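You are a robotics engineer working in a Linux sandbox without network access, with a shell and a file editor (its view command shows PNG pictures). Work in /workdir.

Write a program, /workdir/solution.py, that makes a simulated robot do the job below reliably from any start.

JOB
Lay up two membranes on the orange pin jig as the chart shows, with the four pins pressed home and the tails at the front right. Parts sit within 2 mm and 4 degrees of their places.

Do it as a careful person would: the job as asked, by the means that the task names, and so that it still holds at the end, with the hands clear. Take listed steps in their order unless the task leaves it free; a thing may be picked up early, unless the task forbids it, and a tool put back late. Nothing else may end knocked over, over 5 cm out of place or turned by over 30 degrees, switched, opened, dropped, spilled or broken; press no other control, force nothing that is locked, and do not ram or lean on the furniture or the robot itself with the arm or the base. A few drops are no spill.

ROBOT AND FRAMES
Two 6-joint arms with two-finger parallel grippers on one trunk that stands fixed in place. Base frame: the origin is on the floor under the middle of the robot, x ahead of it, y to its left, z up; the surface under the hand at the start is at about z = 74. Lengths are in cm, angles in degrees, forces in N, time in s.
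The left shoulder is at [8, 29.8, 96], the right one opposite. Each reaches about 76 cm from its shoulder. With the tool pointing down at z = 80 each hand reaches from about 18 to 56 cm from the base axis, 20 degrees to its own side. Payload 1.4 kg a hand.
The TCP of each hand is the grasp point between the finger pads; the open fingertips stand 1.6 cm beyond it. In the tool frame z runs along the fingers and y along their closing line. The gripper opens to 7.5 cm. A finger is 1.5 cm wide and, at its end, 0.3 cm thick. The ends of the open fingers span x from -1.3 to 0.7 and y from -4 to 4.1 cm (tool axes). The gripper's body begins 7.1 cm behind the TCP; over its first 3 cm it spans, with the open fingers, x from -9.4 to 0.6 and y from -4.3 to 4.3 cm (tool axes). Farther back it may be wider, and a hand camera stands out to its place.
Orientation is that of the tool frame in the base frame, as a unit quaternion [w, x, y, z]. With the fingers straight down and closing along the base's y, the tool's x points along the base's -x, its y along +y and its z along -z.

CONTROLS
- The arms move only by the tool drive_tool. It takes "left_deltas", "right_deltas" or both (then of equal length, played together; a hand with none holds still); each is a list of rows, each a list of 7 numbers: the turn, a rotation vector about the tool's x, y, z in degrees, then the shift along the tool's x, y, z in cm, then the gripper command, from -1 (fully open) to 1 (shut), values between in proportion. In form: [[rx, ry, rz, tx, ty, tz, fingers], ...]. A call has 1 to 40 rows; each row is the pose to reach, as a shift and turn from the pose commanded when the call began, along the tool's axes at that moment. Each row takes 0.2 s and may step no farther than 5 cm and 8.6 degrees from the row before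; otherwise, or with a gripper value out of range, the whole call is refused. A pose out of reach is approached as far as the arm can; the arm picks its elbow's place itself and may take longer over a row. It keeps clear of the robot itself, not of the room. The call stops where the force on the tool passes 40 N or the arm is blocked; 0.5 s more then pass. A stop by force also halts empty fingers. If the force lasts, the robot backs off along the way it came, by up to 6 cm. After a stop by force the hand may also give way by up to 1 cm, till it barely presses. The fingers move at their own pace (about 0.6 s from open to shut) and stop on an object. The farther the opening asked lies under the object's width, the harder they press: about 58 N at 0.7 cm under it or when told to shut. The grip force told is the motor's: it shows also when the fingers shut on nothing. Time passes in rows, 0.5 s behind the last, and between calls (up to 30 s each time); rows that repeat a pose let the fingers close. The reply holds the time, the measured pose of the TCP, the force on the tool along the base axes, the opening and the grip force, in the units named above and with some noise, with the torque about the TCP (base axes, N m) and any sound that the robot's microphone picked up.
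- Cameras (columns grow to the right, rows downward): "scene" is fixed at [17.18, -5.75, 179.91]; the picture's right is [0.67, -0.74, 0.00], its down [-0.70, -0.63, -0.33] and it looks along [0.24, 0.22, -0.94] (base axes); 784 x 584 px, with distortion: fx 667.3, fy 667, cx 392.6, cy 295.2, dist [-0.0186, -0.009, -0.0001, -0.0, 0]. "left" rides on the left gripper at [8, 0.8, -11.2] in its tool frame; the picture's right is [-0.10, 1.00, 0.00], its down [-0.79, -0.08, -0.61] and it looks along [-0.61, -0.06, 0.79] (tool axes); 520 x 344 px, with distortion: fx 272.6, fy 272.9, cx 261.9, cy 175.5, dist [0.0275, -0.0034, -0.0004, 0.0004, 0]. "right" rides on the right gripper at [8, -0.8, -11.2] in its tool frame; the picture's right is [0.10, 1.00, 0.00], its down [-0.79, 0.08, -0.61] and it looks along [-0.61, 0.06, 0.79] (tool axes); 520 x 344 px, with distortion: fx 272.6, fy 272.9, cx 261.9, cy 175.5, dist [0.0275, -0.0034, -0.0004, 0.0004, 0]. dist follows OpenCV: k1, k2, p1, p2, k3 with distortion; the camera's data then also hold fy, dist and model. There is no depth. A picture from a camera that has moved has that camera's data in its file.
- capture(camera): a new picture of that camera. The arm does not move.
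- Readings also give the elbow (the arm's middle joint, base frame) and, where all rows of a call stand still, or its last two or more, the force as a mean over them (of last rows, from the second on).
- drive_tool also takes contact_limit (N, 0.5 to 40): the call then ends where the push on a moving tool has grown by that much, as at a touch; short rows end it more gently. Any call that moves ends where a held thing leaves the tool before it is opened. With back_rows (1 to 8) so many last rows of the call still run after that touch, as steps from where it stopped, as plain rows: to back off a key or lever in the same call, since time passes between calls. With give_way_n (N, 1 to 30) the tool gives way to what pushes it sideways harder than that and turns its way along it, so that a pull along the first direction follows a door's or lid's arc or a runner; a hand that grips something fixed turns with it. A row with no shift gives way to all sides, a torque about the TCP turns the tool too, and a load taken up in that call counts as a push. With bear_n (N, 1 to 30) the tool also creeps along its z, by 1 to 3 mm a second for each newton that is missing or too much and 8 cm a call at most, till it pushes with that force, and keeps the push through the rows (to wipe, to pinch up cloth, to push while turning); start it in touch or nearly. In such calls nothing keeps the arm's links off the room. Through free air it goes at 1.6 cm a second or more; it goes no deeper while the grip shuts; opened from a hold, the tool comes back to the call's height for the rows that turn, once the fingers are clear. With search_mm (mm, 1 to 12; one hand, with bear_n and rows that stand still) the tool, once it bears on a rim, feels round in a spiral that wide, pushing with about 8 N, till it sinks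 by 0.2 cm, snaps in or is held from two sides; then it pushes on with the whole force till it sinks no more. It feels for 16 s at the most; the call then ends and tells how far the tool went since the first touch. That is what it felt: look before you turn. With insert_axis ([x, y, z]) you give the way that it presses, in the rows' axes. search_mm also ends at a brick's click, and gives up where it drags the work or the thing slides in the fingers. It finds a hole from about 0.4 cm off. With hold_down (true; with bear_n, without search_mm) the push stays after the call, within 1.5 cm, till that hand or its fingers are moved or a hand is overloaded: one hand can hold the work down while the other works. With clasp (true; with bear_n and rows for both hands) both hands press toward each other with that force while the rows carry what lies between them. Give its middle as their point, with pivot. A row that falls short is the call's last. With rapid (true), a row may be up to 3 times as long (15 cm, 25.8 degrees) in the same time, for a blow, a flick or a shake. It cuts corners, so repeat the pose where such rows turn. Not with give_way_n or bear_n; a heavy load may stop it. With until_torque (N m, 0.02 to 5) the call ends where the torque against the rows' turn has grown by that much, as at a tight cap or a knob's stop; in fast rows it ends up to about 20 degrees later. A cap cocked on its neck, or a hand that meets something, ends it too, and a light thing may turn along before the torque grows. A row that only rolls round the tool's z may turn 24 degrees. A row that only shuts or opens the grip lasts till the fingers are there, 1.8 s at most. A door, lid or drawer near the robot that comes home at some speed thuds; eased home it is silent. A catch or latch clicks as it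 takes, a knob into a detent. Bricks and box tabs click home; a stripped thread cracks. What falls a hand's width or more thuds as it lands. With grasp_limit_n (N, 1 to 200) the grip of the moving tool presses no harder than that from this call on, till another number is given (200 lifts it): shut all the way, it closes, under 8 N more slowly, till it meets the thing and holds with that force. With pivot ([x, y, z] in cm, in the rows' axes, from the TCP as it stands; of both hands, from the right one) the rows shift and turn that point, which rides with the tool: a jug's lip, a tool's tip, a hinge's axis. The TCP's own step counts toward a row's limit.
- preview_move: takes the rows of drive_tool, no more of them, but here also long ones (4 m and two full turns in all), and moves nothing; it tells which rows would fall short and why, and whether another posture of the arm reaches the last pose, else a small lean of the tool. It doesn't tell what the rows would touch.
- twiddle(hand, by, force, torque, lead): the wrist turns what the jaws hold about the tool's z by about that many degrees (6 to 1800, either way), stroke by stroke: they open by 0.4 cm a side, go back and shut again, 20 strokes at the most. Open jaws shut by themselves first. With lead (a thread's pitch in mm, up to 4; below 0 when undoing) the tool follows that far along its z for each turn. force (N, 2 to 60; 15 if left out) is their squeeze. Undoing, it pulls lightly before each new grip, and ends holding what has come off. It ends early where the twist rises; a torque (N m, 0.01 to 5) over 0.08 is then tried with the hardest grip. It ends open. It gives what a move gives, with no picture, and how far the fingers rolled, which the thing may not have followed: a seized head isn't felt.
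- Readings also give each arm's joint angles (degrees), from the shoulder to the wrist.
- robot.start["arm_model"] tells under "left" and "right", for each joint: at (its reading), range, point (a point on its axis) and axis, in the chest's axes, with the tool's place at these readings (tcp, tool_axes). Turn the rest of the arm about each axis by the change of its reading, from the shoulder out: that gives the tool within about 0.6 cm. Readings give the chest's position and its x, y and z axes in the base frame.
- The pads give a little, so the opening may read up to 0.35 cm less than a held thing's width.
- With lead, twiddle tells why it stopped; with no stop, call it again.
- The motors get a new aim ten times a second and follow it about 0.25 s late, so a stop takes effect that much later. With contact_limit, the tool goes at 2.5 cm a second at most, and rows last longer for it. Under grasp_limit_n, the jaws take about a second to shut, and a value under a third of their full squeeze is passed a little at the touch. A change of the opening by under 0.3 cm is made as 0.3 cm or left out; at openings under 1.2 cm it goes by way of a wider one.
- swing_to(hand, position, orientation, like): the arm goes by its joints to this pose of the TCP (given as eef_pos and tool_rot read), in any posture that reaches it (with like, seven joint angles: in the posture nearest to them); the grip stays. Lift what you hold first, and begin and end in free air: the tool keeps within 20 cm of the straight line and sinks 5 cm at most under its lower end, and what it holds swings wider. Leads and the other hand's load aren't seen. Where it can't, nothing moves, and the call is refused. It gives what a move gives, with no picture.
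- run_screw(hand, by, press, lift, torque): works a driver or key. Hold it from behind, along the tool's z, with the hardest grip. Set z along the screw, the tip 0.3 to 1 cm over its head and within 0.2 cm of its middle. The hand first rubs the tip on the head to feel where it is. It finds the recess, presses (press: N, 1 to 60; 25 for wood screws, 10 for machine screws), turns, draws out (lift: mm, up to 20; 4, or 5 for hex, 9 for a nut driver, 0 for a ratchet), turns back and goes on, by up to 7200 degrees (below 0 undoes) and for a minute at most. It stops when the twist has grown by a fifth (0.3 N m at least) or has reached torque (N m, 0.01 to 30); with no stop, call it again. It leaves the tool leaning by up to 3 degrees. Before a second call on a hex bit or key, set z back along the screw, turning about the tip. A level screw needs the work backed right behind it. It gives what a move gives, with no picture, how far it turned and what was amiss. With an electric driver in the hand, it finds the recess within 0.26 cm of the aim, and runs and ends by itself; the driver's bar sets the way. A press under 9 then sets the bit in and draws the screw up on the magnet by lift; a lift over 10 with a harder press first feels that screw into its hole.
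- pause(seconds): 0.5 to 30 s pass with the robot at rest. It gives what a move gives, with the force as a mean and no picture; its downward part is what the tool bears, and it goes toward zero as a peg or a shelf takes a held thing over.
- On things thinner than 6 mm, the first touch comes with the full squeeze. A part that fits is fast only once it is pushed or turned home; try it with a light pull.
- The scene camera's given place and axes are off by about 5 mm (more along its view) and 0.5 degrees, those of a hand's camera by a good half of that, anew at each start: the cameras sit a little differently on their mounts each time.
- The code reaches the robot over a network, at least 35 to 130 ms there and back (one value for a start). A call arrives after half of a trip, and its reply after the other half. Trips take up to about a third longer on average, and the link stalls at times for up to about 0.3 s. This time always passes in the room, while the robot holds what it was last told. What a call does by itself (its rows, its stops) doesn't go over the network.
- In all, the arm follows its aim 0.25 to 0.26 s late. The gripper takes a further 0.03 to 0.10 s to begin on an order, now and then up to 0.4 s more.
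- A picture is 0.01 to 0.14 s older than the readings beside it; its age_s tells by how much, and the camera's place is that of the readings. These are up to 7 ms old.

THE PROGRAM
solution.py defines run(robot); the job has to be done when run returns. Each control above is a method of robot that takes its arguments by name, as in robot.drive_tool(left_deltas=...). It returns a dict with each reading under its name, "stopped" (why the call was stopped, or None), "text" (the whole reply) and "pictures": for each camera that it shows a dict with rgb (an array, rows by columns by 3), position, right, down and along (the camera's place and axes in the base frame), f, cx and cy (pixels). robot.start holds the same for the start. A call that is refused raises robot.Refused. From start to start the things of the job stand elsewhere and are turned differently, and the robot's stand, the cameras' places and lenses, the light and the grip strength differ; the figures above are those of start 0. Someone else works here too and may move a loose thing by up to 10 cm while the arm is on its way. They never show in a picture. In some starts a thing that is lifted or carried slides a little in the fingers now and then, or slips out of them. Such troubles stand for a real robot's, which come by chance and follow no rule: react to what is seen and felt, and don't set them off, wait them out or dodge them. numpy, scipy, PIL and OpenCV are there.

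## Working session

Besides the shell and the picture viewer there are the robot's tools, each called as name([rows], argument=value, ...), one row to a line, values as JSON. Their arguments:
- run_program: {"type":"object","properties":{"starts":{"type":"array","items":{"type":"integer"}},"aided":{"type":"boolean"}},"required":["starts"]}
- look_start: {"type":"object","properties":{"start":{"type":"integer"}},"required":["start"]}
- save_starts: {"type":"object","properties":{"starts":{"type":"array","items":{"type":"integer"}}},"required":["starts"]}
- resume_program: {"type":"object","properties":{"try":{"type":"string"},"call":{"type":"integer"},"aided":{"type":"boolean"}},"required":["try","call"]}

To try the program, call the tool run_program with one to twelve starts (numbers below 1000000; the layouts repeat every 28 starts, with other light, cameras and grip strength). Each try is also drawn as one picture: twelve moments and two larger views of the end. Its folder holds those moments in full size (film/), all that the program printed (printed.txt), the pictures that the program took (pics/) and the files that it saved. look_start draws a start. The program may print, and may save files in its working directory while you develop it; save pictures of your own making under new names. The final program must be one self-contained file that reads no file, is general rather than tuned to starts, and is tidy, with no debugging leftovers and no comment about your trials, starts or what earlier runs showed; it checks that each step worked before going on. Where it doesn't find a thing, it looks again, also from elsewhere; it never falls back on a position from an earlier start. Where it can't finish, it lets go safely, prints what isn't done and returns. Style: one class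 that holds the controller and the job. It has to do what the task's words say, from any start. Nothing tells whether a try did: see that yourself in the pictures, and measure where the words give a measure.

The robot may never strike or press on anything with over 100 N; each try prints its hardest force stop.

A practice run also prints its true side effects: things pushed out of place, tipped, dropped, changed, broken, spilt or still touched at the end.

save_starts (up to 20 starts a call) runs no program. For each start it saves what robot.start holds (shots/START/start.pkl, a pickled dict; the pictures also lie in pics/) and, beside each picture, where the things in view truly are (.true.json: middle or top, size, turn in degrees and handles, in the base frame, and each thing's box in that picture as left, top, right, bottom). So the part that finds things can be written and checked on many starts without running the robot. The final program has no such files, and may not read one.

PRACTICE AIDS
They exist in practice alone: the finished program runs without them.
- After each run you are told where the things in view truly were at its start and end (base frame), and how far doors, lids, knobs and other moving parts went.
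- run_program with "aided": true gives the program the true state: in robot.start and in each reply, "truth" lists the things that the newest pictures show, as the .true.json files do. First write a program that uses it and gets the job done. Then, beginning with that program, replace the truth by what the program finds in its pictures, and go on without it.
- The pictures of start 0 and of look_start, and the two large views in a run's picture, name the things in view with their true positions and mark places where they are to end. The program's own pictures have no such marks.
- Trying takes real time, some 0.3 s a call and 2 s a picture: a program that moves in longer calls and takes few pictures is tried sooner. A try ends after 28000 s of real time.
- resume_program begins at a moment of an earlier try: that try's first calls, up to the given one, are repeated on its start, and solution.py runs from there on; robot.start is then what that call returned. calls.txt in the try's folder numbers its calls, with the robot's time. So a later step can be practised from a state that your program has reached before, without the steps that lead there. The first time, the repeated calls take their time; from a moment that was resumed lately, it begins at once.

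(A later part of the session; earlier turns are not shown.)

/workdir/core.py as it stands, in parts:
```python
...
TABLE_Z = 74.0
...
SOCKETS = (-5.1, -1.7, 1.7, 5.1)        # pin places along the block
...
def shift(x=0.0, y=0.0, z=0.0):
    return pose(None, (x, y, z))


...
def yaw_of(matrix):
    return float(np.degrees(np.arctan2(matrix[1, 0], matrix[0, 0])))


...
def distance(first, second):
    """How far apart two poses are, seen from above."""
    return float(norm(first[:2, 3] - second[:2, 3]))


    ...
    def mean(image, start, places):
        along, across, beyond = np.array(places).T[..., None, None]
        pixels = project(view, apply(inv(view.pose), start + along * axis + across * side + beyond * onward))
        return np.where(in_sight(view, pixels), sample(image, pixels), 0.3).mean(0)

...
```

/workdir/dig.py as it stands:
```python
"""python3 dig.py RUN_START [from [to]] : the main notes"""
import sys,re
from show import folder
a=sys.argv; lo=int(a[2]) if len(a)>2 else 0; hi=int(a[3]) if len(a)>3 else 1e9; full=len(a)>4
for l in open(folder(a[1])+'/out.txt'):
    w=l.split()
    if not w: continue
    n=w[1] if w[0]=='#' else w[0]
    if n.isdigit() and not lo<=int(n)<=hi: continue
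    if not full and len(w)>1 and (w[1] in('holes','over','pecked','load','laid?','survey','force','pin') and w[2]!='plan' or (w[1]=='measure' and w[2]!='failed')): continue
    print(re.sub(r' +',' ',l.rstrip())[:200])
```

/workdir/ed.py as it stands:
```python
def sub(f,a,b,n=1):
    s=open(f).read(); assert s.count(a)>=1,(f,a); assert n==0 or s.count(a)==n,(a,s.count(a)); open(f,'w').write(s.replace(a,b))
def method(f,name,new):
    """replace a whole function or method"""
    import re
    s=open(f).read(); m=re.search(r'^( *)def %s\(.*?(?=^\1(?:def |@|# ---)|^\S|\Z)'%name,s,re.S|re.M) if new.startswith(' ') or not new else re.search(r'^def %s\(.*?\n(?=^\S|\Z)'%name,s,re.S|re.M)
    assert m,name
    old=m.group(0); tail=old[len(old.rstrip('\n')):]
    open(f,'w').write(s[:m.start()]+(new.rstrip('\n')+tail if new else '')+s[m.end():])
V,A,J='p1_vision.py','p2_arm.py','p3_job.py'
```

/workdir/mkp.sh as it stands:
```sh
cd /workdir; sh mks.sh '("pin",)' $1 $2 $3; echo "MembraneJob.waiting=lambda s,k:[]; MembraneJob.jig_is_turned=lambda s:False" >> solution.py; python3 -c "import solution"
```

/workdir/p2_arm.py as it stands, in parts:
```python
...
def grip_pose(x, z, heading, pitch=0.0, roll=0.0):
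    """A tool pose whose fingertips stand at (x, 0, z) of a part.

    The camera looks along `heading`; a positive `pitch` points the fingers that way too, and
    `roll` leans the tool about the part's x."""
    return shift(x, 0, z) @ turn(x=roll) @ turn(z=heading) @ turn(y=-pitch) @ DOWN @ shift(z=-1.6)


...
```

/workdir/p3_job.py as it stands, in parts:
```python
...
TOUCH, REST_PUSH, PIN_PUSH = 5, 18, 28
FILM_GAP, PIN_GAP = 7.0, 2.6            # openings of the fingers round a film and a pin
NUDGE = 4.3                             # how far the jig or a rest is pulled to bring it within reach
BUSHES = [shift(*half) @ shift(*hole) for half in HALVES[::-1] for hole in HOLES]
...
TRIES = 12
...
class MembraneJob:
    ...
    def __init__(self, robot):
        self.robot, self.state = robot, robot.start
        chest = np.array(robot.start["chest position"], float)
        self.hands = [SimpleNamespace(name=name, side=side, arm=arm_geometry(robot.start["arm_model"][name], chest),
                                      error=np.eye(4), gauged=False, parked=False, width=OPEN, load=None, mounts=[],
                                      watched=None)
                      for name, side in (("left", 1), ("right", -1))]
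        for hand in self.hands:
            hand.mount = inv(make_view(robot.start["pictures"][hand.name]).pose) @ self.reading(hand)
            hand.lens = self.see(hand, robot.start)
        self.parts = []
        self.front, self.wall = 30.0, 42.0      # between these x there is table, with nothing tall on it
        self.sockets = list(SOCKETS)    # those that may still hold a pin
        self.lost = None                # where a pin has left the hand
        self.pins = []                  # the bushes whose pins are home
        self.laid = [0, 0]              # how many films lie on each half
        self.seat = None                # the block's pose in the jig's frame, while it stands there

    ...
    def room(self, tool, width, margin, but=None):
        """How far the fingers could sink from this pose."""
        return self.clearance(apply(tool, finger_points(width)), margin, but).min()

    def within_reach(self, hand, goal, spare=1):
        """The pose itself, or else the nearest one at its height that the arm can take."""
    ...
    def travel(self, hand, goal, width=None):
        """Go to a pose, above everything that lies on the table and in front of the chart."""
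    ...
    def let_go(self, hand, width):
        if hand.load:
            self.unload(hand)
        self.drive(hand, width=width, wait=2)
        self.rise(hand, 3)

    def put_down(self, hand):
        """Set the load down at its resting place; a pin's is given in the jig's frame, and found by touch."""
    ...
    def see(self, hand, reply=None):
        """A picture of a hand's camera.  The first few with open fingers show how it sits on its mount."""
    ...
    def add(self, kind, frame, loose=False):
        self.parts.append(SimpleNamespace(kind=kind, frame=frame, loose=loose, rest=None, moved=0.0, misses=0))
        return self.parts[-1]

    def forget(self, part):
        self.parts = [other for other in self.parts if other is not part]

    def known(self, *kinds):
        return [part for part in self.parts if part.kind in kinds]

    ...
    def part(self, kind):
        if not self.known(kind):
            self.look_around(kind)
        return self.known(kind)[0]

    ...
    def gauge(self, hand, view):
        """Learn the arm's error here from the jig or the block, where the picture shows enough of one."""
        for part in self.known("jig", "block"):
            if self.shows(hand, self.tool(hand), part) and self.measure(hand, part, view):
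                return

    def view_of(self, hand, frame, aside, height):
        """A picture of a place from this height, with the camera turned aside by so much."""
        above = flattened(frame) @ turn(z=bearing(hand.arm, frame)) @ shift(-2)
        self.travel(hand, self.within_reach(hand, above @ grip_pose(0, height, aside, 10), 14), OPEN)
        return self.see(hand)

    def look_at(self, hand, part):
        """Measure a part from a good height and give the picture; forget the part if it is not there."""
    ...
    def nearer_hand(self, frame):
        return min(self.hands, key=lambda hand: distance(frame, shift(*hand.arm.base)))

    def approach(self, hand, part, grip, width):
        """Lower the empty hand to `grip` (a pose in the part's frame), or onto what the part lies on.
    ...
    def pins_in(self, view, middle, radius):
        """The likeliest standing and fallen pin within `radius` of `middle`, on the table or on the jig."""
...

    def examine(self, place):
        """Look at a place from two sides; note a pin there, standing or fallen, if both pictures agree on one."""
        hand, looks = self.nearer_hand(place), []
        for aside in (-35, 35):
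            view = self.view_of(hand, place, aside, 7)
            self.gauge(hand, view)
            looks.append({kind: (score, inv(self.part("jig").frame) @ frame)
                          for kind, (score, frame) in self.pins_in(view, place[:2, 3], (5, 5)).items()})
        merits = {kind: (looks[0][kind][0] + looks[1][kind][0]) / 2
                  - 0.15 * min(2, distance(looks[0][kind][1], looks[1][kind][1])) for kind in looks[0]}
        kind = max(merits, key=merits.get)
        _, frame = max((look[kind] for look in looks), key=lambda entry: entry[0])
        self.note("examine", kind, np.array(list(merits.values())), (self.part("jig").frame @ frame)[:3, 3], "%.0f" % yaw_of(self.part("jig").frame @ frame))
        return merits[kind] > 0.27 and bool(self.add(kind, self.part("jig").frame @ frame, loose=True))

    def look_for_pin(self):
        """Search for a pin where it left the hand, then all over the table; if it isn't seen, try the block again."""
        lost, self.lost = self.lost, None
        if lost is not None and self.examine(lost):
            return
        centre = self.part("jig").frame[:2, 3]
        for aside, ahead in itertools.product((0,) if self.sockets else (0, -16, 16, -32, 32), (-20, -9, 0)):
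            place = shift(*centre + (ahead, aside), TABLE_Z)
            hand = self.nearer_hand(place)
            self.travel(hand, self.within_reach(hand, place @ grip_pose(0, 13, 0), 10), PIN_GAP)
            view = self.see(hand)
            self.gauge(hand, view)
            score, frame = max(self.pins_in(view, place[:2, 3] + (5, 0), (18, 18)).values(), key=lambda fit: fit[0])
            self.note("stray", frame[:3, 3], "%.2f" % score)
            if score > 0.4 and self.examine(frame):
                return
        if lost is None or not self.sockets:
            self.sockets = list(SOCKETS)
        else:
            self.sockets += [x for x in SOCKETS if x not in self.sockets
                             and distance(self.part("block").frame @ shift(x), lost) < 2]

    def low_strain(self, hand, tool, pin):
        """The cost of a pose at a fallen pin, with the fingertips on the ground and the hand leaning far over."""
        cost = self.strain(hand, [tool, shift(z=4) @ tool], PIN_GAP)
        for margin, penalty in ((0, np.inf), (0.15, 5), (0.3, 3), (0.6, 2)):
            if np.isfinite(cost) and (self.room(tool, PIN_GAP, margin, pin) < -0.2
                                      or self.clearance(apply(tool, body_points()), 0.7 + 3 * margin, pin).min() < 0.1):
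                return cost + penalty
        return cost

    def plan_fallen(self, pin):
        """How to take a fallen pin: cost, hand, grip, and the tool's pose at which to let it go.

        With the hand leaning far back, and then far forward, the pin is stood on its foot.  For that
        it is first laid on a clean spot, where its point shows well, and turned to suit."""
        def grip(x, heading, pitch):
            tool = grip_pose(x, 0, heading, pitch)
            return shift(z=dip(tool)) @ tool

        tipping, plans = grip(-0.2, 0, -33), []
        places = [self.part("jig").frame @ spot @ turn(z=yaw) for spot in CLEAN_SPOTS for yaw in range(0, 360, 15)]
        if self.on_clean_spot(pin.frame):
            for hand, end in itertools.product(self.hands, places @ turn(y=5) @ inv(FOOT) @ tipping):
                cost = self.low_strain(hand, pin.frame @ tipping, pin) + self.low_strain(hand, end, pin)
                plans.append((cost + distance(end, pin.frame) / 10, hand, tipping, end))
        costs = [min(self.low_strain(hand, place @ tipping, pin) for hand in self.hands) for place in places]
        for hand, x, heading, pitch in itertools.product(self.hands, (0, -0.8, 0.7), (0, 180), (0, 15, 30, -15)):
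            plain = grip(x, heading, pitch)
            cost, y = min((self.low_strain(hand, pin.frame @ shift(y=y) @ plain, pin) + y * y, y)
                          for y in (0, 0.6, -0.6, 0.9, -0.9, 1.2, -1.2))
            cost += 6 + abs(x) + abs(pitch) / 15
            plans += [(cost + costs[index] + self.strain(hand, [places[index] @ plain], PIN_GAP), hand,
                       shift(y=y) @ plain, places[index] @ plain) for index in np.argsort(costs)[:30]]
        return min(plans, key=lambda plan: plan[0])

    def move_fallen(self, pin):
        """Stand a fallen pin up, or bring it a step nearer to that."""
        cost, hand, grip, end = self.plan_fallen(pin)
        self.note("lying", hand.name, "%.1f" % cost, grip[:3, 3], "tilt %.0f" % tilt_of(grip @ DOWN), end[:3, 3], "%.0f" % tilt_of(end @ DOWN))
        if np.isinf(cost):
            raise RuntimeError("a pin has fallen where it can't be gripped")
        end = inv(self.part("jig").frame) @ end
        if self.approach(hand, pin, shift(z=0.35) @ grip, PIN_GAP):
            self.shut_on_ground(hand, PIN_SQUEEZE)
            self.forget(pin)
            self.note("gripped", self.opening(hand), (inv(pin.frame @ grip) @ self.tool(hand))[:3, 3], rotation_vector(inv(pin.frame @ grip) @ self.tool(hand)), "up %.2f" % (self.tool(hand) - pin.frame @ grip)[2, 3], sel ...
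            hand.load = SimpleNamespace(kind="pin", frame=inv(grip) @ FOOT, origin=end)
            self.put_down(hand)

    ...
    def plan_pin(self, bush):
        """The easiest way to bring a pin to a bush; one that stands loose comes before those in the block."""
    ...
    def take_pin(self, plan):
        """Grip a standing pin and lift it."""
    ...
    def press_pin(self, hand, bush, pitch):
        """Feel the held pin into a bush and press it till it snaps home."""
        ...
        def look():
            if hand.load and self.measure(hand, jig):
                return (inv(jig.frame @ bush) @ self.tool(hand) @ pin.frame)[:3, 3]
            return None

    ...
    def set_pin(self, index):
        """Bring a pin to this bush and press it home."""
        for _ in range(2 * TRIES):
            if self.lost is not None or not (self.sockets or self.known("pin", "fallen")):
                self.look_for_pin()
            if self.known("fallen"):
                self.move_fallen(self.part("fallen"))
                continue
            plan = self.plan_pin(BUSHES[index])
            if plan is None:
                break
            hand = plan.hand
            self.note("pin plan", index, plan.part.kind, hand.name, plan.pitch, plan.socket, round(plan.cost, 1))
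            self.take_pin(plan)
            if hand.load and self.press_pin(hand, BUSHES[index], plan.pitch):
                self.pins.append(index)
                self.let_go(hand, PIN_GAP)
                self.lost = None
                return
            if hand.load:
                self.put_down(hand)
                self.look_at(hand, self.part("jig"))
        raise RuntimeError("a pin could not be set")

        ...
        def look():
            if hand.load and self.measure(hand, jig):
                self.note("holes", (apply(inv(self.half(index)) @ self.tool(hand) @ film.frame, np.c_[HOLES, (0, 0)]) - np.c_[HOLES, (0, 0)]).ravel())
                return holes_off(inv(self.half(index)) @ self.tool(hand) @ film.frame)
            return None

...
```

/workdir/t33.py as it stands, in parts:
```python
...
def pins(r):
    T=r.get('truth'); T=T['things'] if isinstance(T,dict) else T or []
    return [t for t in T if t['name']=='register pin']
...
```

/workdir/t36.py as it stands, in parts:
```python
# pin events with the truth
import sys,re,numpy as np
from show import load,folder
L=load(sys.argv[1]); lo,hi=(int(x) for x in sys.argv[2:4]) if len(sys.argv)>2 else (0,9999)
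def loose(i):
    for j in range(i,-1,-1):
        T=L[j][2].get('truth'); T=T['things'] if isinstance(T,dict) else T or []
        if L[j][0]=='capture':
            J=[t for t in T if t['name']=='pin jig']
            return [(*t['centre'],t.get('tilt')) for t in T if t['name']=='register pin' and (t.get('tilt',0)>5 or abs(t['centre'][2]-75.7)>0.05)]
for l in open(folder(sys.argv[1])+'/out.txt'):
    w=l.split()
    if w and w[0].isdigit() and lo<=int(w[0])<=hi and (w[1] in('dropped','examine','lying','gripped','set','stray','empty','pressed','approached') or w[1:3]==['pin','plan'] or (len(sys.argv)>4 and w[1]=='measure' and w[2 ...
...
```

```bash
cd /workdir && python3 t36.py 36_9 150 600 | cut -c1-220 | tail -90
```

```text
156 dropped pin [51.52 -0.48 78.92] 
163 examine fallen [0.27 0.28] [53.32 0.28 75.2 ] 14 [(52.4, 3.0, 76.7, 0)]
163 lying left 8.1 [-0.8 0. 1.64] tilt 30 [46.39 5.01 76.84] 30 
168 lying left 8.2 [-0.8 0. 1.64] tilt 30 [46.47 4.77 76.84] 30 
175 lying right 8.0 [-0.8 0. 1.64] tilt 30 [46.1 3.62 76.84] 30 
179 lying right 8.0 [-0.8 0. 1.64] tilt 30 [45.77 3.71 76.84] 30 
183 lying left 8.9 [-0.41 0.9 1.73] tilt 15 [46.3 4.76 76.93] 15 
192 lying left 8.2 [-0.8 0. 1.64] tilt 30 [46.44 4.86 76.84] 30 
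198 lying left 8.4 [-0.8 0. 1.64] tilt 30 [46.79 5. 76.84] 30 
205 lying left 8.2 [-0.8 0. 1.64] tilt 30 [46.49 4.82 76.84] 30 
211 lying left 8.3 [-0.8 0. 1.64] tilt 30 [46.81 5.01 76.84] 30 
222 lying left 8.4 [-0.8 0. 1.64] tilt 30 [46.84 4.96 76.84] 30 
233 lying left 8.3 [-0.8 0. 1.64] tilt 30 [46.69 4.75 76.84] 30 
238 lying left 8.3 [-0.8 0. 1.64] tilt 30 [46.55 4.73 76.84] 30 
241 lying left 8.3 [-0.8 0. 1.64] tilt 30 [46.71 5.09 76.84] 30 
247 lying left 8.3 [-0.8 0. 1.64] tilt 30 [46.72 5.04 76.84] 30 
250 lying left 8.3 [-0.8 0. 1.64] tilt 30 [46.81 5.09 76.84] 30 
254 lying left 8.3 [-0.8 0. 1.64] tilt 30 [46.65 4.8 76.84] 30 
265 approached 4 -0.19 1.26 [-5.22 -0.82 -9.97] False [0.9, 0.6, -1.8] 
265 lying left 8.3 [-0.8 0. 1.64] tilt 30 [46.59 4.81 76.84] 30 
274 pin plan 1 block left 35 -1.7 2.5 
304 pressed True [ 0.02 0.03 -1.01] 
306 pin plan 2 block left 10 -5.1 0.1 
321 dropped pin [50.48 11.02 77.66] 
327 examine fallen [0.19 0.85] [50.48 8.87 75.2 ] -94 [(55.3, 1.4, 76.7, 0), (50.9, 12.0, 75.6, 90)]
327 lying left 6.0 [-0. 0. 1.6] tilt 0 [48.87 2.67 76.8 ] 0 
339 gripped 0.66 [-0.05 0.04 0.01] [-0.19 0.14 -0.18] up -0.01 [-0.04, 0.02, -0.05] 
347 set down [49.46 2.85 75.6 ] [-0.58 -0.81 0. ] [-4.0, 2.4, 7.8] [-0.04, 0.03, 0.01] 
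354 examine fallen [-0.04 0.9 ] [49.11 2.3 75.2 ] -124 [(55.4, 1.4, 76.7, 0), (49.6, 5.7, 75.6, 90)]
354 lying left 0.5 [0.67 0. 1.72] tilt 33 [48.19 1.64 77.48] 52 
365 gripped 0.66 [ 0.13 -0.01 0.25] [ 0.19 1.95 -0.19] up -0.14 [-0.04, 0.03, -0.03] 
374 set down [48.71 2.26 75.44] [0.04 0.03 1. ] [-5.0, 3.7, 8.7] [-0.03, 0.0, -0.01] 
383 examine pin [0.41 0.19] [49.61 2.31 75.2 ] 0 [(55.4, 1.4, 76.7, 0), (50.0, 5.7, 76.7, 0)]
383 pin plan 2 pin left 10 0 -0.4 
422 pressed True [ 0.07 0.1 -1.05] 
427 stray [48.71 -9.37 75.2 ] 0.26 [(55.4, 1.4, 76.7, 0)]
429 stray [67.21 19.78 74. ] 0.35 [(55.4, 1.4, 76.7, 0)]
431 stray [ 66.56 -10.62 74. ] 0.46 [(55.4, 1.4, 76.7, 0)]
438 examine fallen [-0.09 0.03] [66.06 -5.57 75.2 ] -146 [(55.4, 1.4, 76.7, 0)]
440 stray [47.71 -3.77 75.2 ] 0.27 [(55.4, 1.4, 76.7, 0)]
442 stray [56.01 -1.67 75.2 ] 0.57 [(55.4, 1.4, 76.7, 0)]
446 examine pin [-0.04 -0.07] [54.16 -2.82 75.2 ] 0 [(55.4, 1.4, 76.7, 0)]
448 stray [56.31 -1.52 75.2 ] 0.58 [(55.4, 1.4, 76.7, 0)]
452 examine fallen [-0.24 -0.1 ] [56.26 -2.22 75.2 ] 8 [(55.4, 1.4, 76.7, 0)]
455 stray [46.56 1.43 75.2 ] 0.16 [(55.4, 1.4, 76.7, 0)]
457 stray [66.36 30.53 74. ] 0.58 [(55.4, 1.4, 76.7, 0)]
464 examine fallen [0. 0.22] [66.66 31.43 74. ] -142 [(55.4, 1.4, 76.7, 0)]
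466 stray [66.61 30.13 74. ] 0.53 [(55.4, 1.4, 76.7, 0)]
473 examine pin [0.21 0.17] [66.31 26.23 74. ] 0 [(55.4, 1.4, 76.7, 0)]
476 stray [ 38.51 -31.62 74. ] 0.58 [(55.4, 1.4, 76.7, 0)]
481 examine fallen [-0.12 0.01] [ 38.51 -32.17 74. ] 178 [(55.4, 1.4, 76.7, 0)]
484 stray [ 41.41 -31.17 74. ] 0.46 [(55.4, 1.4, 76.7, 0)]
489 examine fallen [-0.12 0.15] [ 38.31 -32.17 74. ] -178 [(55.4, 1.4, 76.7, 0)]
491 stray [ 67.9 -11.67 74. ] 0.24 [(55.4, 1.4, 76.7, 0)]
494 stray [53.71 15.88 74. ] 0.14 [(55.4, 1.4, 76.7, 0)]
496 stray [67.46 31.28 74. ] 0.46 [(55.4, 1.4, 76.7, 0)]
503 examine fallen [0.05 0.2 ] [66.61 28.48 74. ] -48 [(55.4, 1.4, 76.7, 0)]
505 stray [66.71 31.33 74. ] 0.51 [(55.4, 1.4, 76.7, 0)]
510 examine fallen [0.22 0.31] [67.41 31.98 74. ] 14 [(55.4, 1.4, 76.7, 0)]
510 lying left 10.7 [-1.6 0. 1.64] tilt 30 [49.3 4.56 76.84] 30 
513 lying left inf [-0. -1.2 1.6] tilt 0 [51.33 3.73 76.8 ] 0 
```

```bash
cd /workdir && python3 t36.py 36_4 85 600 | cut -c1-220 | tail -60; python3 t36.py 36_13 325 600; cat chk.py
```

```text
87 dropped pin [23.66 8.61 75.76] 
93 examine fallen [-0.22 -0.22] [26.3 8.83 74. ] 180 []
95 stray [17.33 18.09 74. ] 0.42 []
102 examine fallen [-0.12 -0.03] [19.53 14.69 74. ] 58 []
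105 stray [25.53 11.44 74. ] 0.12 []
107 stray [34.58 12.49 75.2 ] 0.23 []
107 pin plan 1 block left 10 -1.7 0.8 
129 pressed True [-0.01 -0.03 -0.98] 
131 pin plan 2 block left 10 1.7 0.8 
144 dropped pin [29.29 15.59 78.8 ] 
150 examine fallen [0.3 0.9] [26.79 15.72 74. ] 170 [(26.8, 16.1, 74.4, 90)]
150 lying left 7.0 [-0.41 0. 1.73] tilt 15 [39.89 19.36 76.93] 15 
160 gripped 0.68 [ 0.02 0.07 -0.03] [ 0.14 0.19 -0.49] up 0.03 [0.06, -0.16, -0.03] 
168 set down [39.87 18.69 75.62] [-0.25 0.97 0.01] [-2.1, -0.5, 8.1] [-0.13, -0.04, 0.01] 
175 examine fallen [0.26 0.9 ] [40.07 20.14 75.2 ] 102 [(39.9, 20.3, 75.6, 90)]
175 lying left 0.1 [0.67 0. 1.72] tilt 33 [39.37 20.95 77.48] 52 
183 gripped 0.68 [ 0.52 -0.07 0.38] [-0.13 3.89 0.29] up -0.04 [0.12, 0.05, 0.05] 
192 set down [40.12 19.37 74.72] [ 0.02 -0.06 1. ] [-1.5, 2.9, 6.5] [-0.01, 0.08, 0.01] 
199 examine pin [0.47 0.32] [40.67 19.32 75.2 ] -0 [(40.4, 19.5, 76.7, 0)]
199 pin plan 2 pin left 10 0 -0.5 
249 pressed True [ 0.03 0.24 -1.06] 
251 pin plan 3 block left 10 -5.1 0.9 
263 dropped pin [23.58 12.1 78.78] 
269 examine fallen [-0.27 -0.27] [27.11 14.36 74. ] 142 []
271 stray [17.28 17.19 74. ] 0.41 []
280 examine fallen [-0.29 -0.07] [20.79 16.81 74. ] 16 []
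282 stray [26.56 1.39 74. ] 0.24 []
284 stray [35.36 12.39 75.2 ] 0.24 []
286 stray [17.41 -3.31 74. ] 0.43 []
297 examine fallen [-0.34 -0.21] [20.39 -2.94 74. ] 16 []
300 stray [25.96 4.79 74. ] 0.06 []
302 stray [35.46 10.79 75.2 ] 0.19 []
304 stray [29.86 24.59 75.2 ] 0.21 []
306 stray [47.36 31.44 74. ] 0.11 []
308 stray [40.56 31.44 75.2 ] 0.11 []
311 stray [25.86 -0.26 74. ] 0.24 []
313 stray [26.36 -0.41 74. ] 0.52 []
320 examine fallen [-0.15 0.02] [26.46 3.89 74. ] -90 []
322 stray [ 35.56 -16.11 74. ] 0.56 []
327 examine fallen [-0.11 -0.03] [ 35.01 -16.16 74. ] 168 []
329 stray [39.41 32.64 74. ] 0.12 []
331 stray [45.86 32.39 74. ] 0.08 []
333 stray [31.81 34.74 74. ] 0.08 []
333 pin plan 3 block left 10 -1.7 0.8 
342 empty 0.0 
344 pin plan 3 block left 10 5.1 0.8 
353 empty 0.0 
355 pin plan 3 block left 10 -5.1 0.8 
384 pressed True [-0.04 -0.06 -0.96] 
330 dropped pin [38.01 2. 79.02] 
337 examine fallen [0.24 0.87] [37.99 0.1 74. ] -94 [(37.8, 0.5, 74.4, 90)]
337 lying left inf [-0. -1.2 1.6] tilt 0 [50.08 4.89 76.8 ] 0 
"""python3 chk.py RUN : judge the end state of aided runs from the log's last truth, and list events"""
import sys,glob,re,numpy as np
for f in sorted(glob.glob('/workdir/runs/%03d_start*'%int(sys.argv[1])),key=lambda f:int(f.split('start')[1])):
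    L=open(f+'/out.txt').read().split('\n'); ev=[]; n=0
    for l in L:
        w=l.split()
        if len(w)<2: continue
        if w[0].isdigit(): n=int(w[0])
        if w[1] in('slipped','empty','slide','dropped','lying','examine'): ev.append('%s:%s'%(w[0],w[1]+('-'+w[2] if w[1] in('slipped','dropped','examine') else '')))
        elif w[1]=='ease': ev.append('%s:ease-%s'%(w[0],w[2]))
        elif w[1]=='measure' and w[2]=='failed': ev.append(w[0]+':mf')
        elif w[1]=='pressed' and w[2]=='False': ev.append(w[0]+':nosnap')
        elif w[1]=='laid' and ('[]' in l): ev.append(w[0]+':notlaid')
        elif w[0]=='#' and 'out of reach' in l: ev.append(w[1]+':oor')
        elif w[0]=='#' and 'force' in l and 'bears' not in l: ev.append(w[1]+':FORCE')
        elif l.startswith(('Not','Trace')): ev.append(l[:60])
    print(f.split('/')[-1],n,L[-2],'pecks',sum(' pecked' in l for l in L),'plans',sum(' film plan' in l for l in L),' '.join(ev[:30]))
```

```bash
cd /workdir && cat show.py; python3 dig.py 36_9 156 200 | cut -c1-200 | head -70
```

```text
# python3 show.py RUN[_START] cols scale [crop x0,y0,x1,y1] idx...
import sys,pickle,glob,numpy as np,cv2
def folder(run):
    a=str(run).split('_'); return glob.glob(f'/workdir/runs/{int(a[0]):03d}_start{a[1] if len(a)>1 else "*"}')[0]
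def load(run,notes=False):
    L=pickle.load(open(folder(run)+'/log2.pkl','rb'))
    for n,k,r in L[0]:
        for p in r.get('pictures',{}).values(): p['rgb']=cv2.imdecode(p['rgb'],-1)
    return L if notes else L[0]
def grid(ims,cols,out='/workdir/pics/a.png'):
    h=max(i.shape[0] for i in ims); w=max(i.shape[1] for i in ims)
    M=np.zeros((h*((len(ims)+cols-1)//cols),w*cols,3),np.uint8)
    for k,i in enumerate(ims): M[h*(k//cols):h*(k//cols)+i.shape[0],w*(k%cols):w*(k%cols)+i.shape[1]]=i
    cv2.imwrite(out,M[...,::-1])
if __name__=='__main__':
    L=load(sys.argv[1]); cols=int(sys.argv[2]); sc=float(sys.argv[3]); a=sys.argv[4:]; crop=None
    if ',' in a[0]: crop=list(map(int,a.pop(0).split(',')))
    ims=[]
    for i in a:
        if ':' in i: r,i=i.split(':'); L=load(r)
        i=int(i)
        while L[i][0]!='capture': i+=1
        im=np.array(list(L[i][2]['pictures'].values())[0]['rgb'])
        if crop: im=im[crop[1]:crop[3],crop[0]:crop[2]]
        im=cv2.resize(im,None,fx=sc,fy=sc,interpolation=cv2.INTER_CUBIC if sc>=1 else cv2.INTER_AREA); cv2.putText(im,str(i),(3,16),0,.55,(255,255,0),2); ims.append(im)
    grid(ims,cols)
156 dropped pin [51.52 -0.48 78.92]
157 slipped pin 0.0 [50.74 -0.08 81.51]
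163 examine fallen [0.27 0.28] [53.32 0.28 75.2 ] 14
163 lying left 8.1 [-0.8 0. 1.64] tilt 30 [46.39 5.01 76.84] 30
168 lying left 8.2 [-0.8 0. 1.64] tilt 30 [46.47 4.77 76.84] 30
175 lying right 8.0 [-0.8 0. 1.64] tilt 30 [46.1 3.62 76.84] 30
179 lying right 8.0 [-0.8 0. 1.64] tilt 30 [45.77 3.71 76.84] 30
183 lying left 8.9 [-0.41 0.9 1.73] tilt 15 [46.3 4.76 76.93] 15
192 lying left 8.2 [-0.8 0. 1.64] tilt 30 [46.44 4.86 76.84] 30
198 lying left 8.4 [-0.8 0. 1.64] tilt 30 [46.79 5. 76.84] 30
Not finished: a pin has fallen where it can't be gripped
cpu 125
```

```bash
cd /workdir && grep -E "^(15[6-9]|1[6-9][0-9]) " runs/036_start9/out.txt | cut -c1-170 | head -50; python3 show.py 36_9 3 1 160 163 166 168 172 175
```

```text
156 dropped pin [51.52 -0.48 78.92]
157 slipped pin 0.0 [50.74 -0.08 81.51]
161 measure right jig fit 1.00 n 408 [1. 1. 1. 0.] tilt 0.1 d [ 0. -0.  0.] moved [0.6  0.18 0.  ] 0.8 at [52.11  3.78 75.2 ] -81
163 measure right jig fit 1.00 n 392 [1. 1. 1. 0.] tilt 0.3 d [ 0.    0.   -0.02] moved [-0.35 -0.03  0.  ] 0.2 at [52.03  4.12 75.2 ] -81
163 examine fallen [0.27 0.28] [53.32  0.28 75.2 ] 14
163 lying left 8.1 [-0.8   0.    1.64] tilt 30 [46.39  5.01 76.84] 30
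166 measure left jig fit 1.00 n 251 [1. 1. 1. 0.] tilt 0.4 d [0.   0.   0.09] moved [0.3 0.1 0. ] -0.8 at [52.17  3.83 75.2 ] -82
166 measure fallen 0.76 [52.92 -0.22 75.2 ] 12
168 measure left jig fit 0.98 n 336 [0.97 0.98 1.   0.  ] tilt 0.3 d [0.   0.   0.14] moved [ 0.03 -0.08  0.  ] -0.0 at [52.1  3.8 75.2] -82
168 measure fallen 0.70 [54.17 -0.07 75.2 ] 0
168 lying left 8.2 [-0.8   0.    1.64] tilt 30 [46.47  4.77 76.84] 30
171 measure left jig fit 1.00 n 231 [1. 1. 1. 0.] tilt 0.7 d [ 0.    0.   -0.16] moved [-0.27  0.19  0.  ] -0.0 at [52.25  4.09 75.2 ] -82
171 measure fallen 0.62 [52.97 -0.47 75.2 ] 2
173 measure left jig fit 0.98 n 325 [0.98 0.98 1.   0.  ] tilt 0.3 d [0.   0.   0.06] moved [ 0.31 -0.13  0.  ] -0.1 at [52.16  3.76 75.2 ] -82
173 measure fallen 0.71 [54.92 -0.67 75.2 ] 8
175 measure left jig fit 0.96 n 279 [0.96 0.95 1.   0.  ] tilt 0.2 d [0.   0.   0.02] moved [-0.33  0.19  0.  ] 0.4 at [52.3   4.11 75.2 ] -82
175 measure fallen 0.75 [52.77 -0.02 75.2 ] -168
175 lying right 8.0 [-0.8   0.    1.64] tilt 30 [46.1   3.62 76.84] 30
179 measure right jig fit 1.00 n 316 [1. 1. 1. 0.] tilt 0.3 d [ 0.   -0.   -0.36] moved [-0.16 -0.31  0.  ] 0.1 at [51.97  4.22 75.2 ] -81
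179 measure fallen 0.69 [53.07  0.18 75.2 ] 22
179 lying right 8.0 [-0.8   0.    1.64] tilt 30 [45.77  3.71 76.84] 30
181 measure right jig fit 1.00 n 360 [1. 1. 1. 0.] tilt 0.2 d [ 0.  0. -0.] moved [0.23 0.11 0.  ] -0.1 at [52.12  4.01 75.2 ] -82
181 measure fallen 0.70 [53.12  0.23 75.2 ] 30
183 measure right jig fit 0.98 n 385 [0.99 0.98 0.98 0.  ] tilt 0.1 d [0.   0.   0.01] moved [-0.11  0.06  0.  ] 0.1 at [52.16  4.13 75.2 ] -81
183 measure fallen 0.75 [54.17  1.53 75.2 ] 44
183 lying left 8.9 [-0.41  0.9   1.73] tilt 15 [46.3   4.76 76.93] 15
188 measure left jig fit 0.99 n 389 [1.   1.   0.95 0.  ] tilt 1.2 d [0.   0.   0.66] moved [ 0.58 -0.4   0.  ] 0.4 at [51.85  3.49 75.2 ] -81
188 measure fallen 0.08 [52.27 -0.57 75.2 ] 126
190 measure left jig fit 1.00 n 441 [1.   1.   0.99 0.  ] tilt 1.4 d [ 0.   0.  -0.3] moved [-0.27  0.37  0.  ] -0.1 at [52.18  3.82 75.2 ] -81
190 measure fallen 0.12 [56.67  1.28 75.2 ] 44
192 measure left jig fit 1.00 n 469 [1.   1.   0.98 0.  ] tilt 0.4 d [ 0.    0.   -0.06] moved [-0.14 -0.08  0.  ] -0.0 at [52.08  3.95 75.2 ] -81
192 measure fallen 0.35 [52.37 -0.82 75.2 ] -14
192 lying left 8.2 [-0.8   0.    1.64] tilt 30 [46.44  4.86 76.84] 30
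194 measure left jig fit 1.00 n 253 [1. 1. 1. 0.] tilt 0.7 d [ 0.    0.   -0.48] moved [0.21 0.15 0.  ] -0.9 at [52.25  3.76 75.2 ] -82
194 measure fallen 0.67 [53.22 -1.02 75.2 ] -18
196 measure left jig fit 1.00 n 283 [1. 1. 1. 0.] tilt 0.1 d [-0.    0.    0.03] moved [-0.17  0.14  0.  ] 0.2 at [52.37  3.95 75.2 ] -82
196 measure fallen 0.91 [54.67 -1.32 75.2 ] -22
198 measure left jig fit 1.00 n 244 [1. 1. 1. 0.] tilt 0.2 d [-0.    0.   -0.02] moved [-0.05  0.05  0.  ] -0.0 at [52.42  4.   75.2 ] -82
198 measure fallen 0.67 [56.02 -2.17 75.2 ] -22
198 lying left 8.4 [-0.8   0.    1.64] tilt 30 [46.79  5.   76.84] 30
```

View /workdir/pics/a.png

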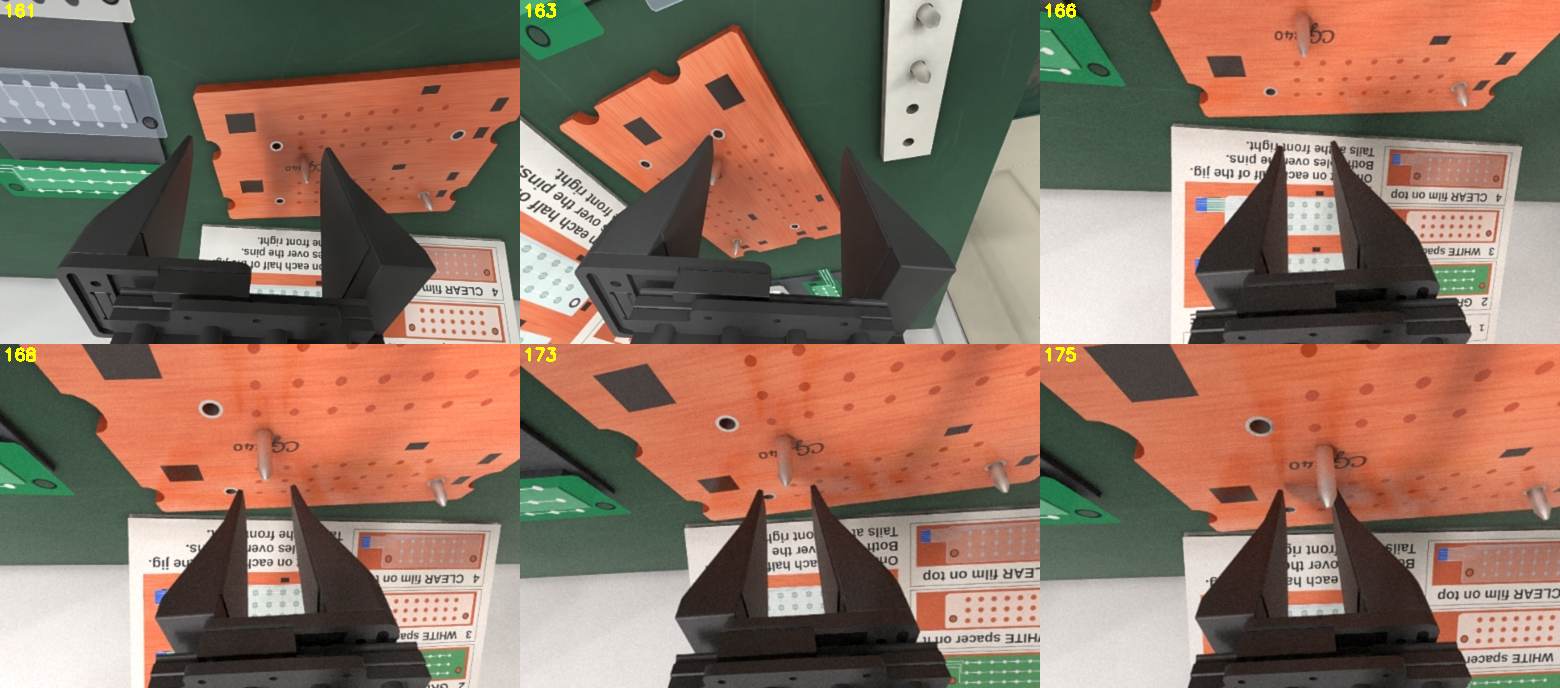

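```bash
cd /workdir && cat > e1.py <<'EOF'
from ed import *
method(J,'examine','''    def examine(self, place):
        """Look at a place from two sides; note a pin there, standing or fallen, if both pictures agree on one."""
        hand, looks, merits = self.nearer_hand(place), [], {}
        for aside in next(self.sides):
            view = self.view_of(hand, place, aside, 7)
            self.gauge(hand, view)
            looks.append({kind: (score, inv(self.part("jig").frame) @ frame)
                          for kind, (score, frame) in self.pins_in(view, place[:2, 3], (5, 5)).items()})
        for kind in looks[0]:
            scores, frames = zip(*(look[kind] for look in looks))
            crossing = abs((inv(frames[0]) @ frames[1])[1, 0])
            merits[kind] = np.mean(scores) - 0.15 * min(2, distance(*frames)) - 0.3 * crossing
        kind = max(merits, key=merits.get)
        _, frame = max((look[kind] for look in looks), key=lambda entry: entry[0])
        self.note("examine", kind, np.array(list(merits.values())), (self.part("jig").frame @ frame)[:3, 3], "%.0f" % yaw_of(self.part("jig").frame @ frame))
        return merits[kind] > 0.23 and bool(self.add(kind, self.part("jig").frame @ frame, loose=True))
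''')
method(J,'look_for_pin','''    def look_for_pin(self):
        """Search for a pin where it left the hand, then all over the table; if it isn't seen, try the block again."""
        lost, self.lost = self.lost, None
        if lost is not None:
            if self.examine(lost):
                return
            block = self.part("block").frame
            near = [x for x in SOCKETS if x not in self.sockets and distance(block @ shift(x), lost) < 2]
            self.sockets += near
            if near or self.examine(lost):
                return
        centre = self.part("jig").frame[:2, 3]
        for aside, ahead in itertools.product((0,) if self.sockets else (0, -16, 16, -32, 32), (-20, -9, 0)):
            place = shift(*centre + (ahead, aside), TABLE_Z)
            hand = self.nearer_hand(place)
            self.travel(hand, self.within_reach(hand, place @ grip_pose(0, 13, 0), 10), PIN_GAP)
            view = self.see(hand)
            self.gauge(hand, view)
            score, frame = max(self.pins_in(view, place[:2, 3] + (5, 0), (18, 18)).values(), key=lambda fit: fit[0])
            self.note("stray", frame[:3, 3], "%.2f" % score)
            if score > 0.4 and self.examine(frame):
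                return
        self.sockets = self.sockets or list(SOCKETS)
''')
sub(J,'''        self.pins = []                  # the bushes''','''        self.sides = itertools.cycle(((-35, 35), (-60, 5), (-5, 60)))       # from which to look for it
        self.pins = []                  # the bushes''')
sub(J,'''            if self.known("fallen"):
                self.move_fallen(self.part("fallen"))
                continue
''','''            for pin in self.known("pin", "fallen"):
                pin.misses += 1
                if pin.misses > 2:
                    self.forget(pin)
                    self.lost = pin.frame
            if self.known("fallen"):
                self.move_fallen(self.part("fallen"))
            if self.known("fallen") or self.lost is not None or not (self.sockets or self.known("pin")):
                continue
''')
sub(J,'''        if np.isinf(cost):
            raise RuntimeError("a pin has fallen where it can't be gripped")
        end = inv(self.part("jig").frame) @ end
        if self.approach(hand, pin, shift(z=0.35) @ grip, PIN_GAP):''','''        end = inv(self.part("jig").frame) @ end
        if np.isfinite(cost) and self.approach(hand, pin, shift(z=0.35) @ grip, FALLEN_GAP):''')
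sub(J,'''self.room(tool, PIN_GAP, margin, pin) < -0.2''','''self.room(tool, FALLEN_GAP, margin, pin) < -0.2''')
sub(J,'''+ y * y, y)
                          for y in (0, 0.6, -0.6, 0.9, -0.9, 1.2, -1.2))''','''+ 2 * y * y, y)
                          for y in (0, 0.3, -0.3, 0.6, -0.6, 0.9, -0.9))''')
sub(J,'''FILM_GAP, PIN_GAP = 7.0, 2.6            # openings of the fingers round a film and a pin''','''FILM_GAP, PIN_GAP, FALLEN_GAP = 7.0, 2.6, 2.0       # openings of the fingers round a film and a pin''')
EOF
python3 e1.py; grep -n "def set_pin" -A32 p3_job.py
```

```text
831:    def set_pin(self, index):
832-        """Bring a pin to this bush and press it home."""
833-        for _ in range(2 * TRIES):
834-            if self.lost is not None or not (self.sockets or self.known("pin", "fallen")):
835-                self.look_for_pin()
836-            for pin in self.known("pin", "fallen"):
837-                pin.misses += 1
838-                if pin.misses > 2:
839-                    self.forget(pin)
840-                    self.lost = pin.frame
841-            if self.known("fallen"):
842-                self.move_fallen(self.part("fallen"))
843-            if self.known("fallen") or self.lost is not None or not (self.sockets or self.known("pin")):
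844-                continue
845-            plan = self.plan_pin(BUSHES[index])
846-            if plan is None:
847-                break
848-            hand = plan.hand
849-            self.note("pin plan", index, plan.part.kind, hand.name, plan.pitch, plan.socket, round(plan.cost, 1))
850-            self.take_pin(plan)
851-            if hand.load and self.press_pin(hand, BUSHES[index], plan.pitch):
852-                self.pins.append(index)
853-                self.let_go(hand, PIN_GAP)
854-                self.lost = None
855-                return
856-            if hand.load:
857-                self.put_down(hand)
858-                self.look_at(hand, self.part("jig"))
859-        raise RuntimeError("a pin could not be set")
860-
861-    # ------------------------------------------------------------ films
862-
863-    def half(self, index):
```

```bash
cd /workdir && cat > e1.py <<'EOF'
from ed import *
method(J,'set_pin','''    def bring_pin(self, index):
        """Take a standing pin to a bush; True if it is home there."""
        plan = self.plan_pin(BUSHES[index])
        if plan is None:
            raise RuntimeError("a pin is out of reach")
        hand = plan.hand
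        self.note("pin plan", index, plan.part.kind, hand.name, plan.pitch, plan.socket, round(plan.cost, 1))
        self.take_pin(plan)
        if hand.load and self.press_pin(hand, BUSHES[index], plan.pitch):
            self.pins.append(index)
            self.let_go(hand, PIN_GAP)
            self.lost = None
        elif hand.load:
            self.put_down(hand)
            self.look_at(hand, self.part("jig"))
        return index in self.pins

    def set_pin(self, index):
        """Get a pin home in this bush, wherever it has to be fetched from."""
        for _ in range(3 * TRIES):
            for pin in self.known("pin", "fallen"):
                pin.misses += 1
                if pin.misses > 2:
                    self.forget(pin)
                    self.lost = pin.frame
            if self.lost is not None or not (self.sockets or self.known("pin", "fallen")):
                self.look_for_pin()
            elif self.known("fallen"):
                self.move_fallen(self.part("fallen"))
            elif self.bring_pin(index):
                return
        raise RuntimeError("a pin could not be set")
''')
EOF
python3 e1.py; sh mkp.sh 0 2 16; grep -n "def bring_pin" -B3 -A3 p3_job.py
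```

```text
828-            foot = look()
829-        return False
830-
831:    def bring_pin(self, index):
832-        """Take a standing pin to a bush; True if it is home there."""
833-        plan = self.plan_pin(BUSHES[index])
834-        if plan is None:
```

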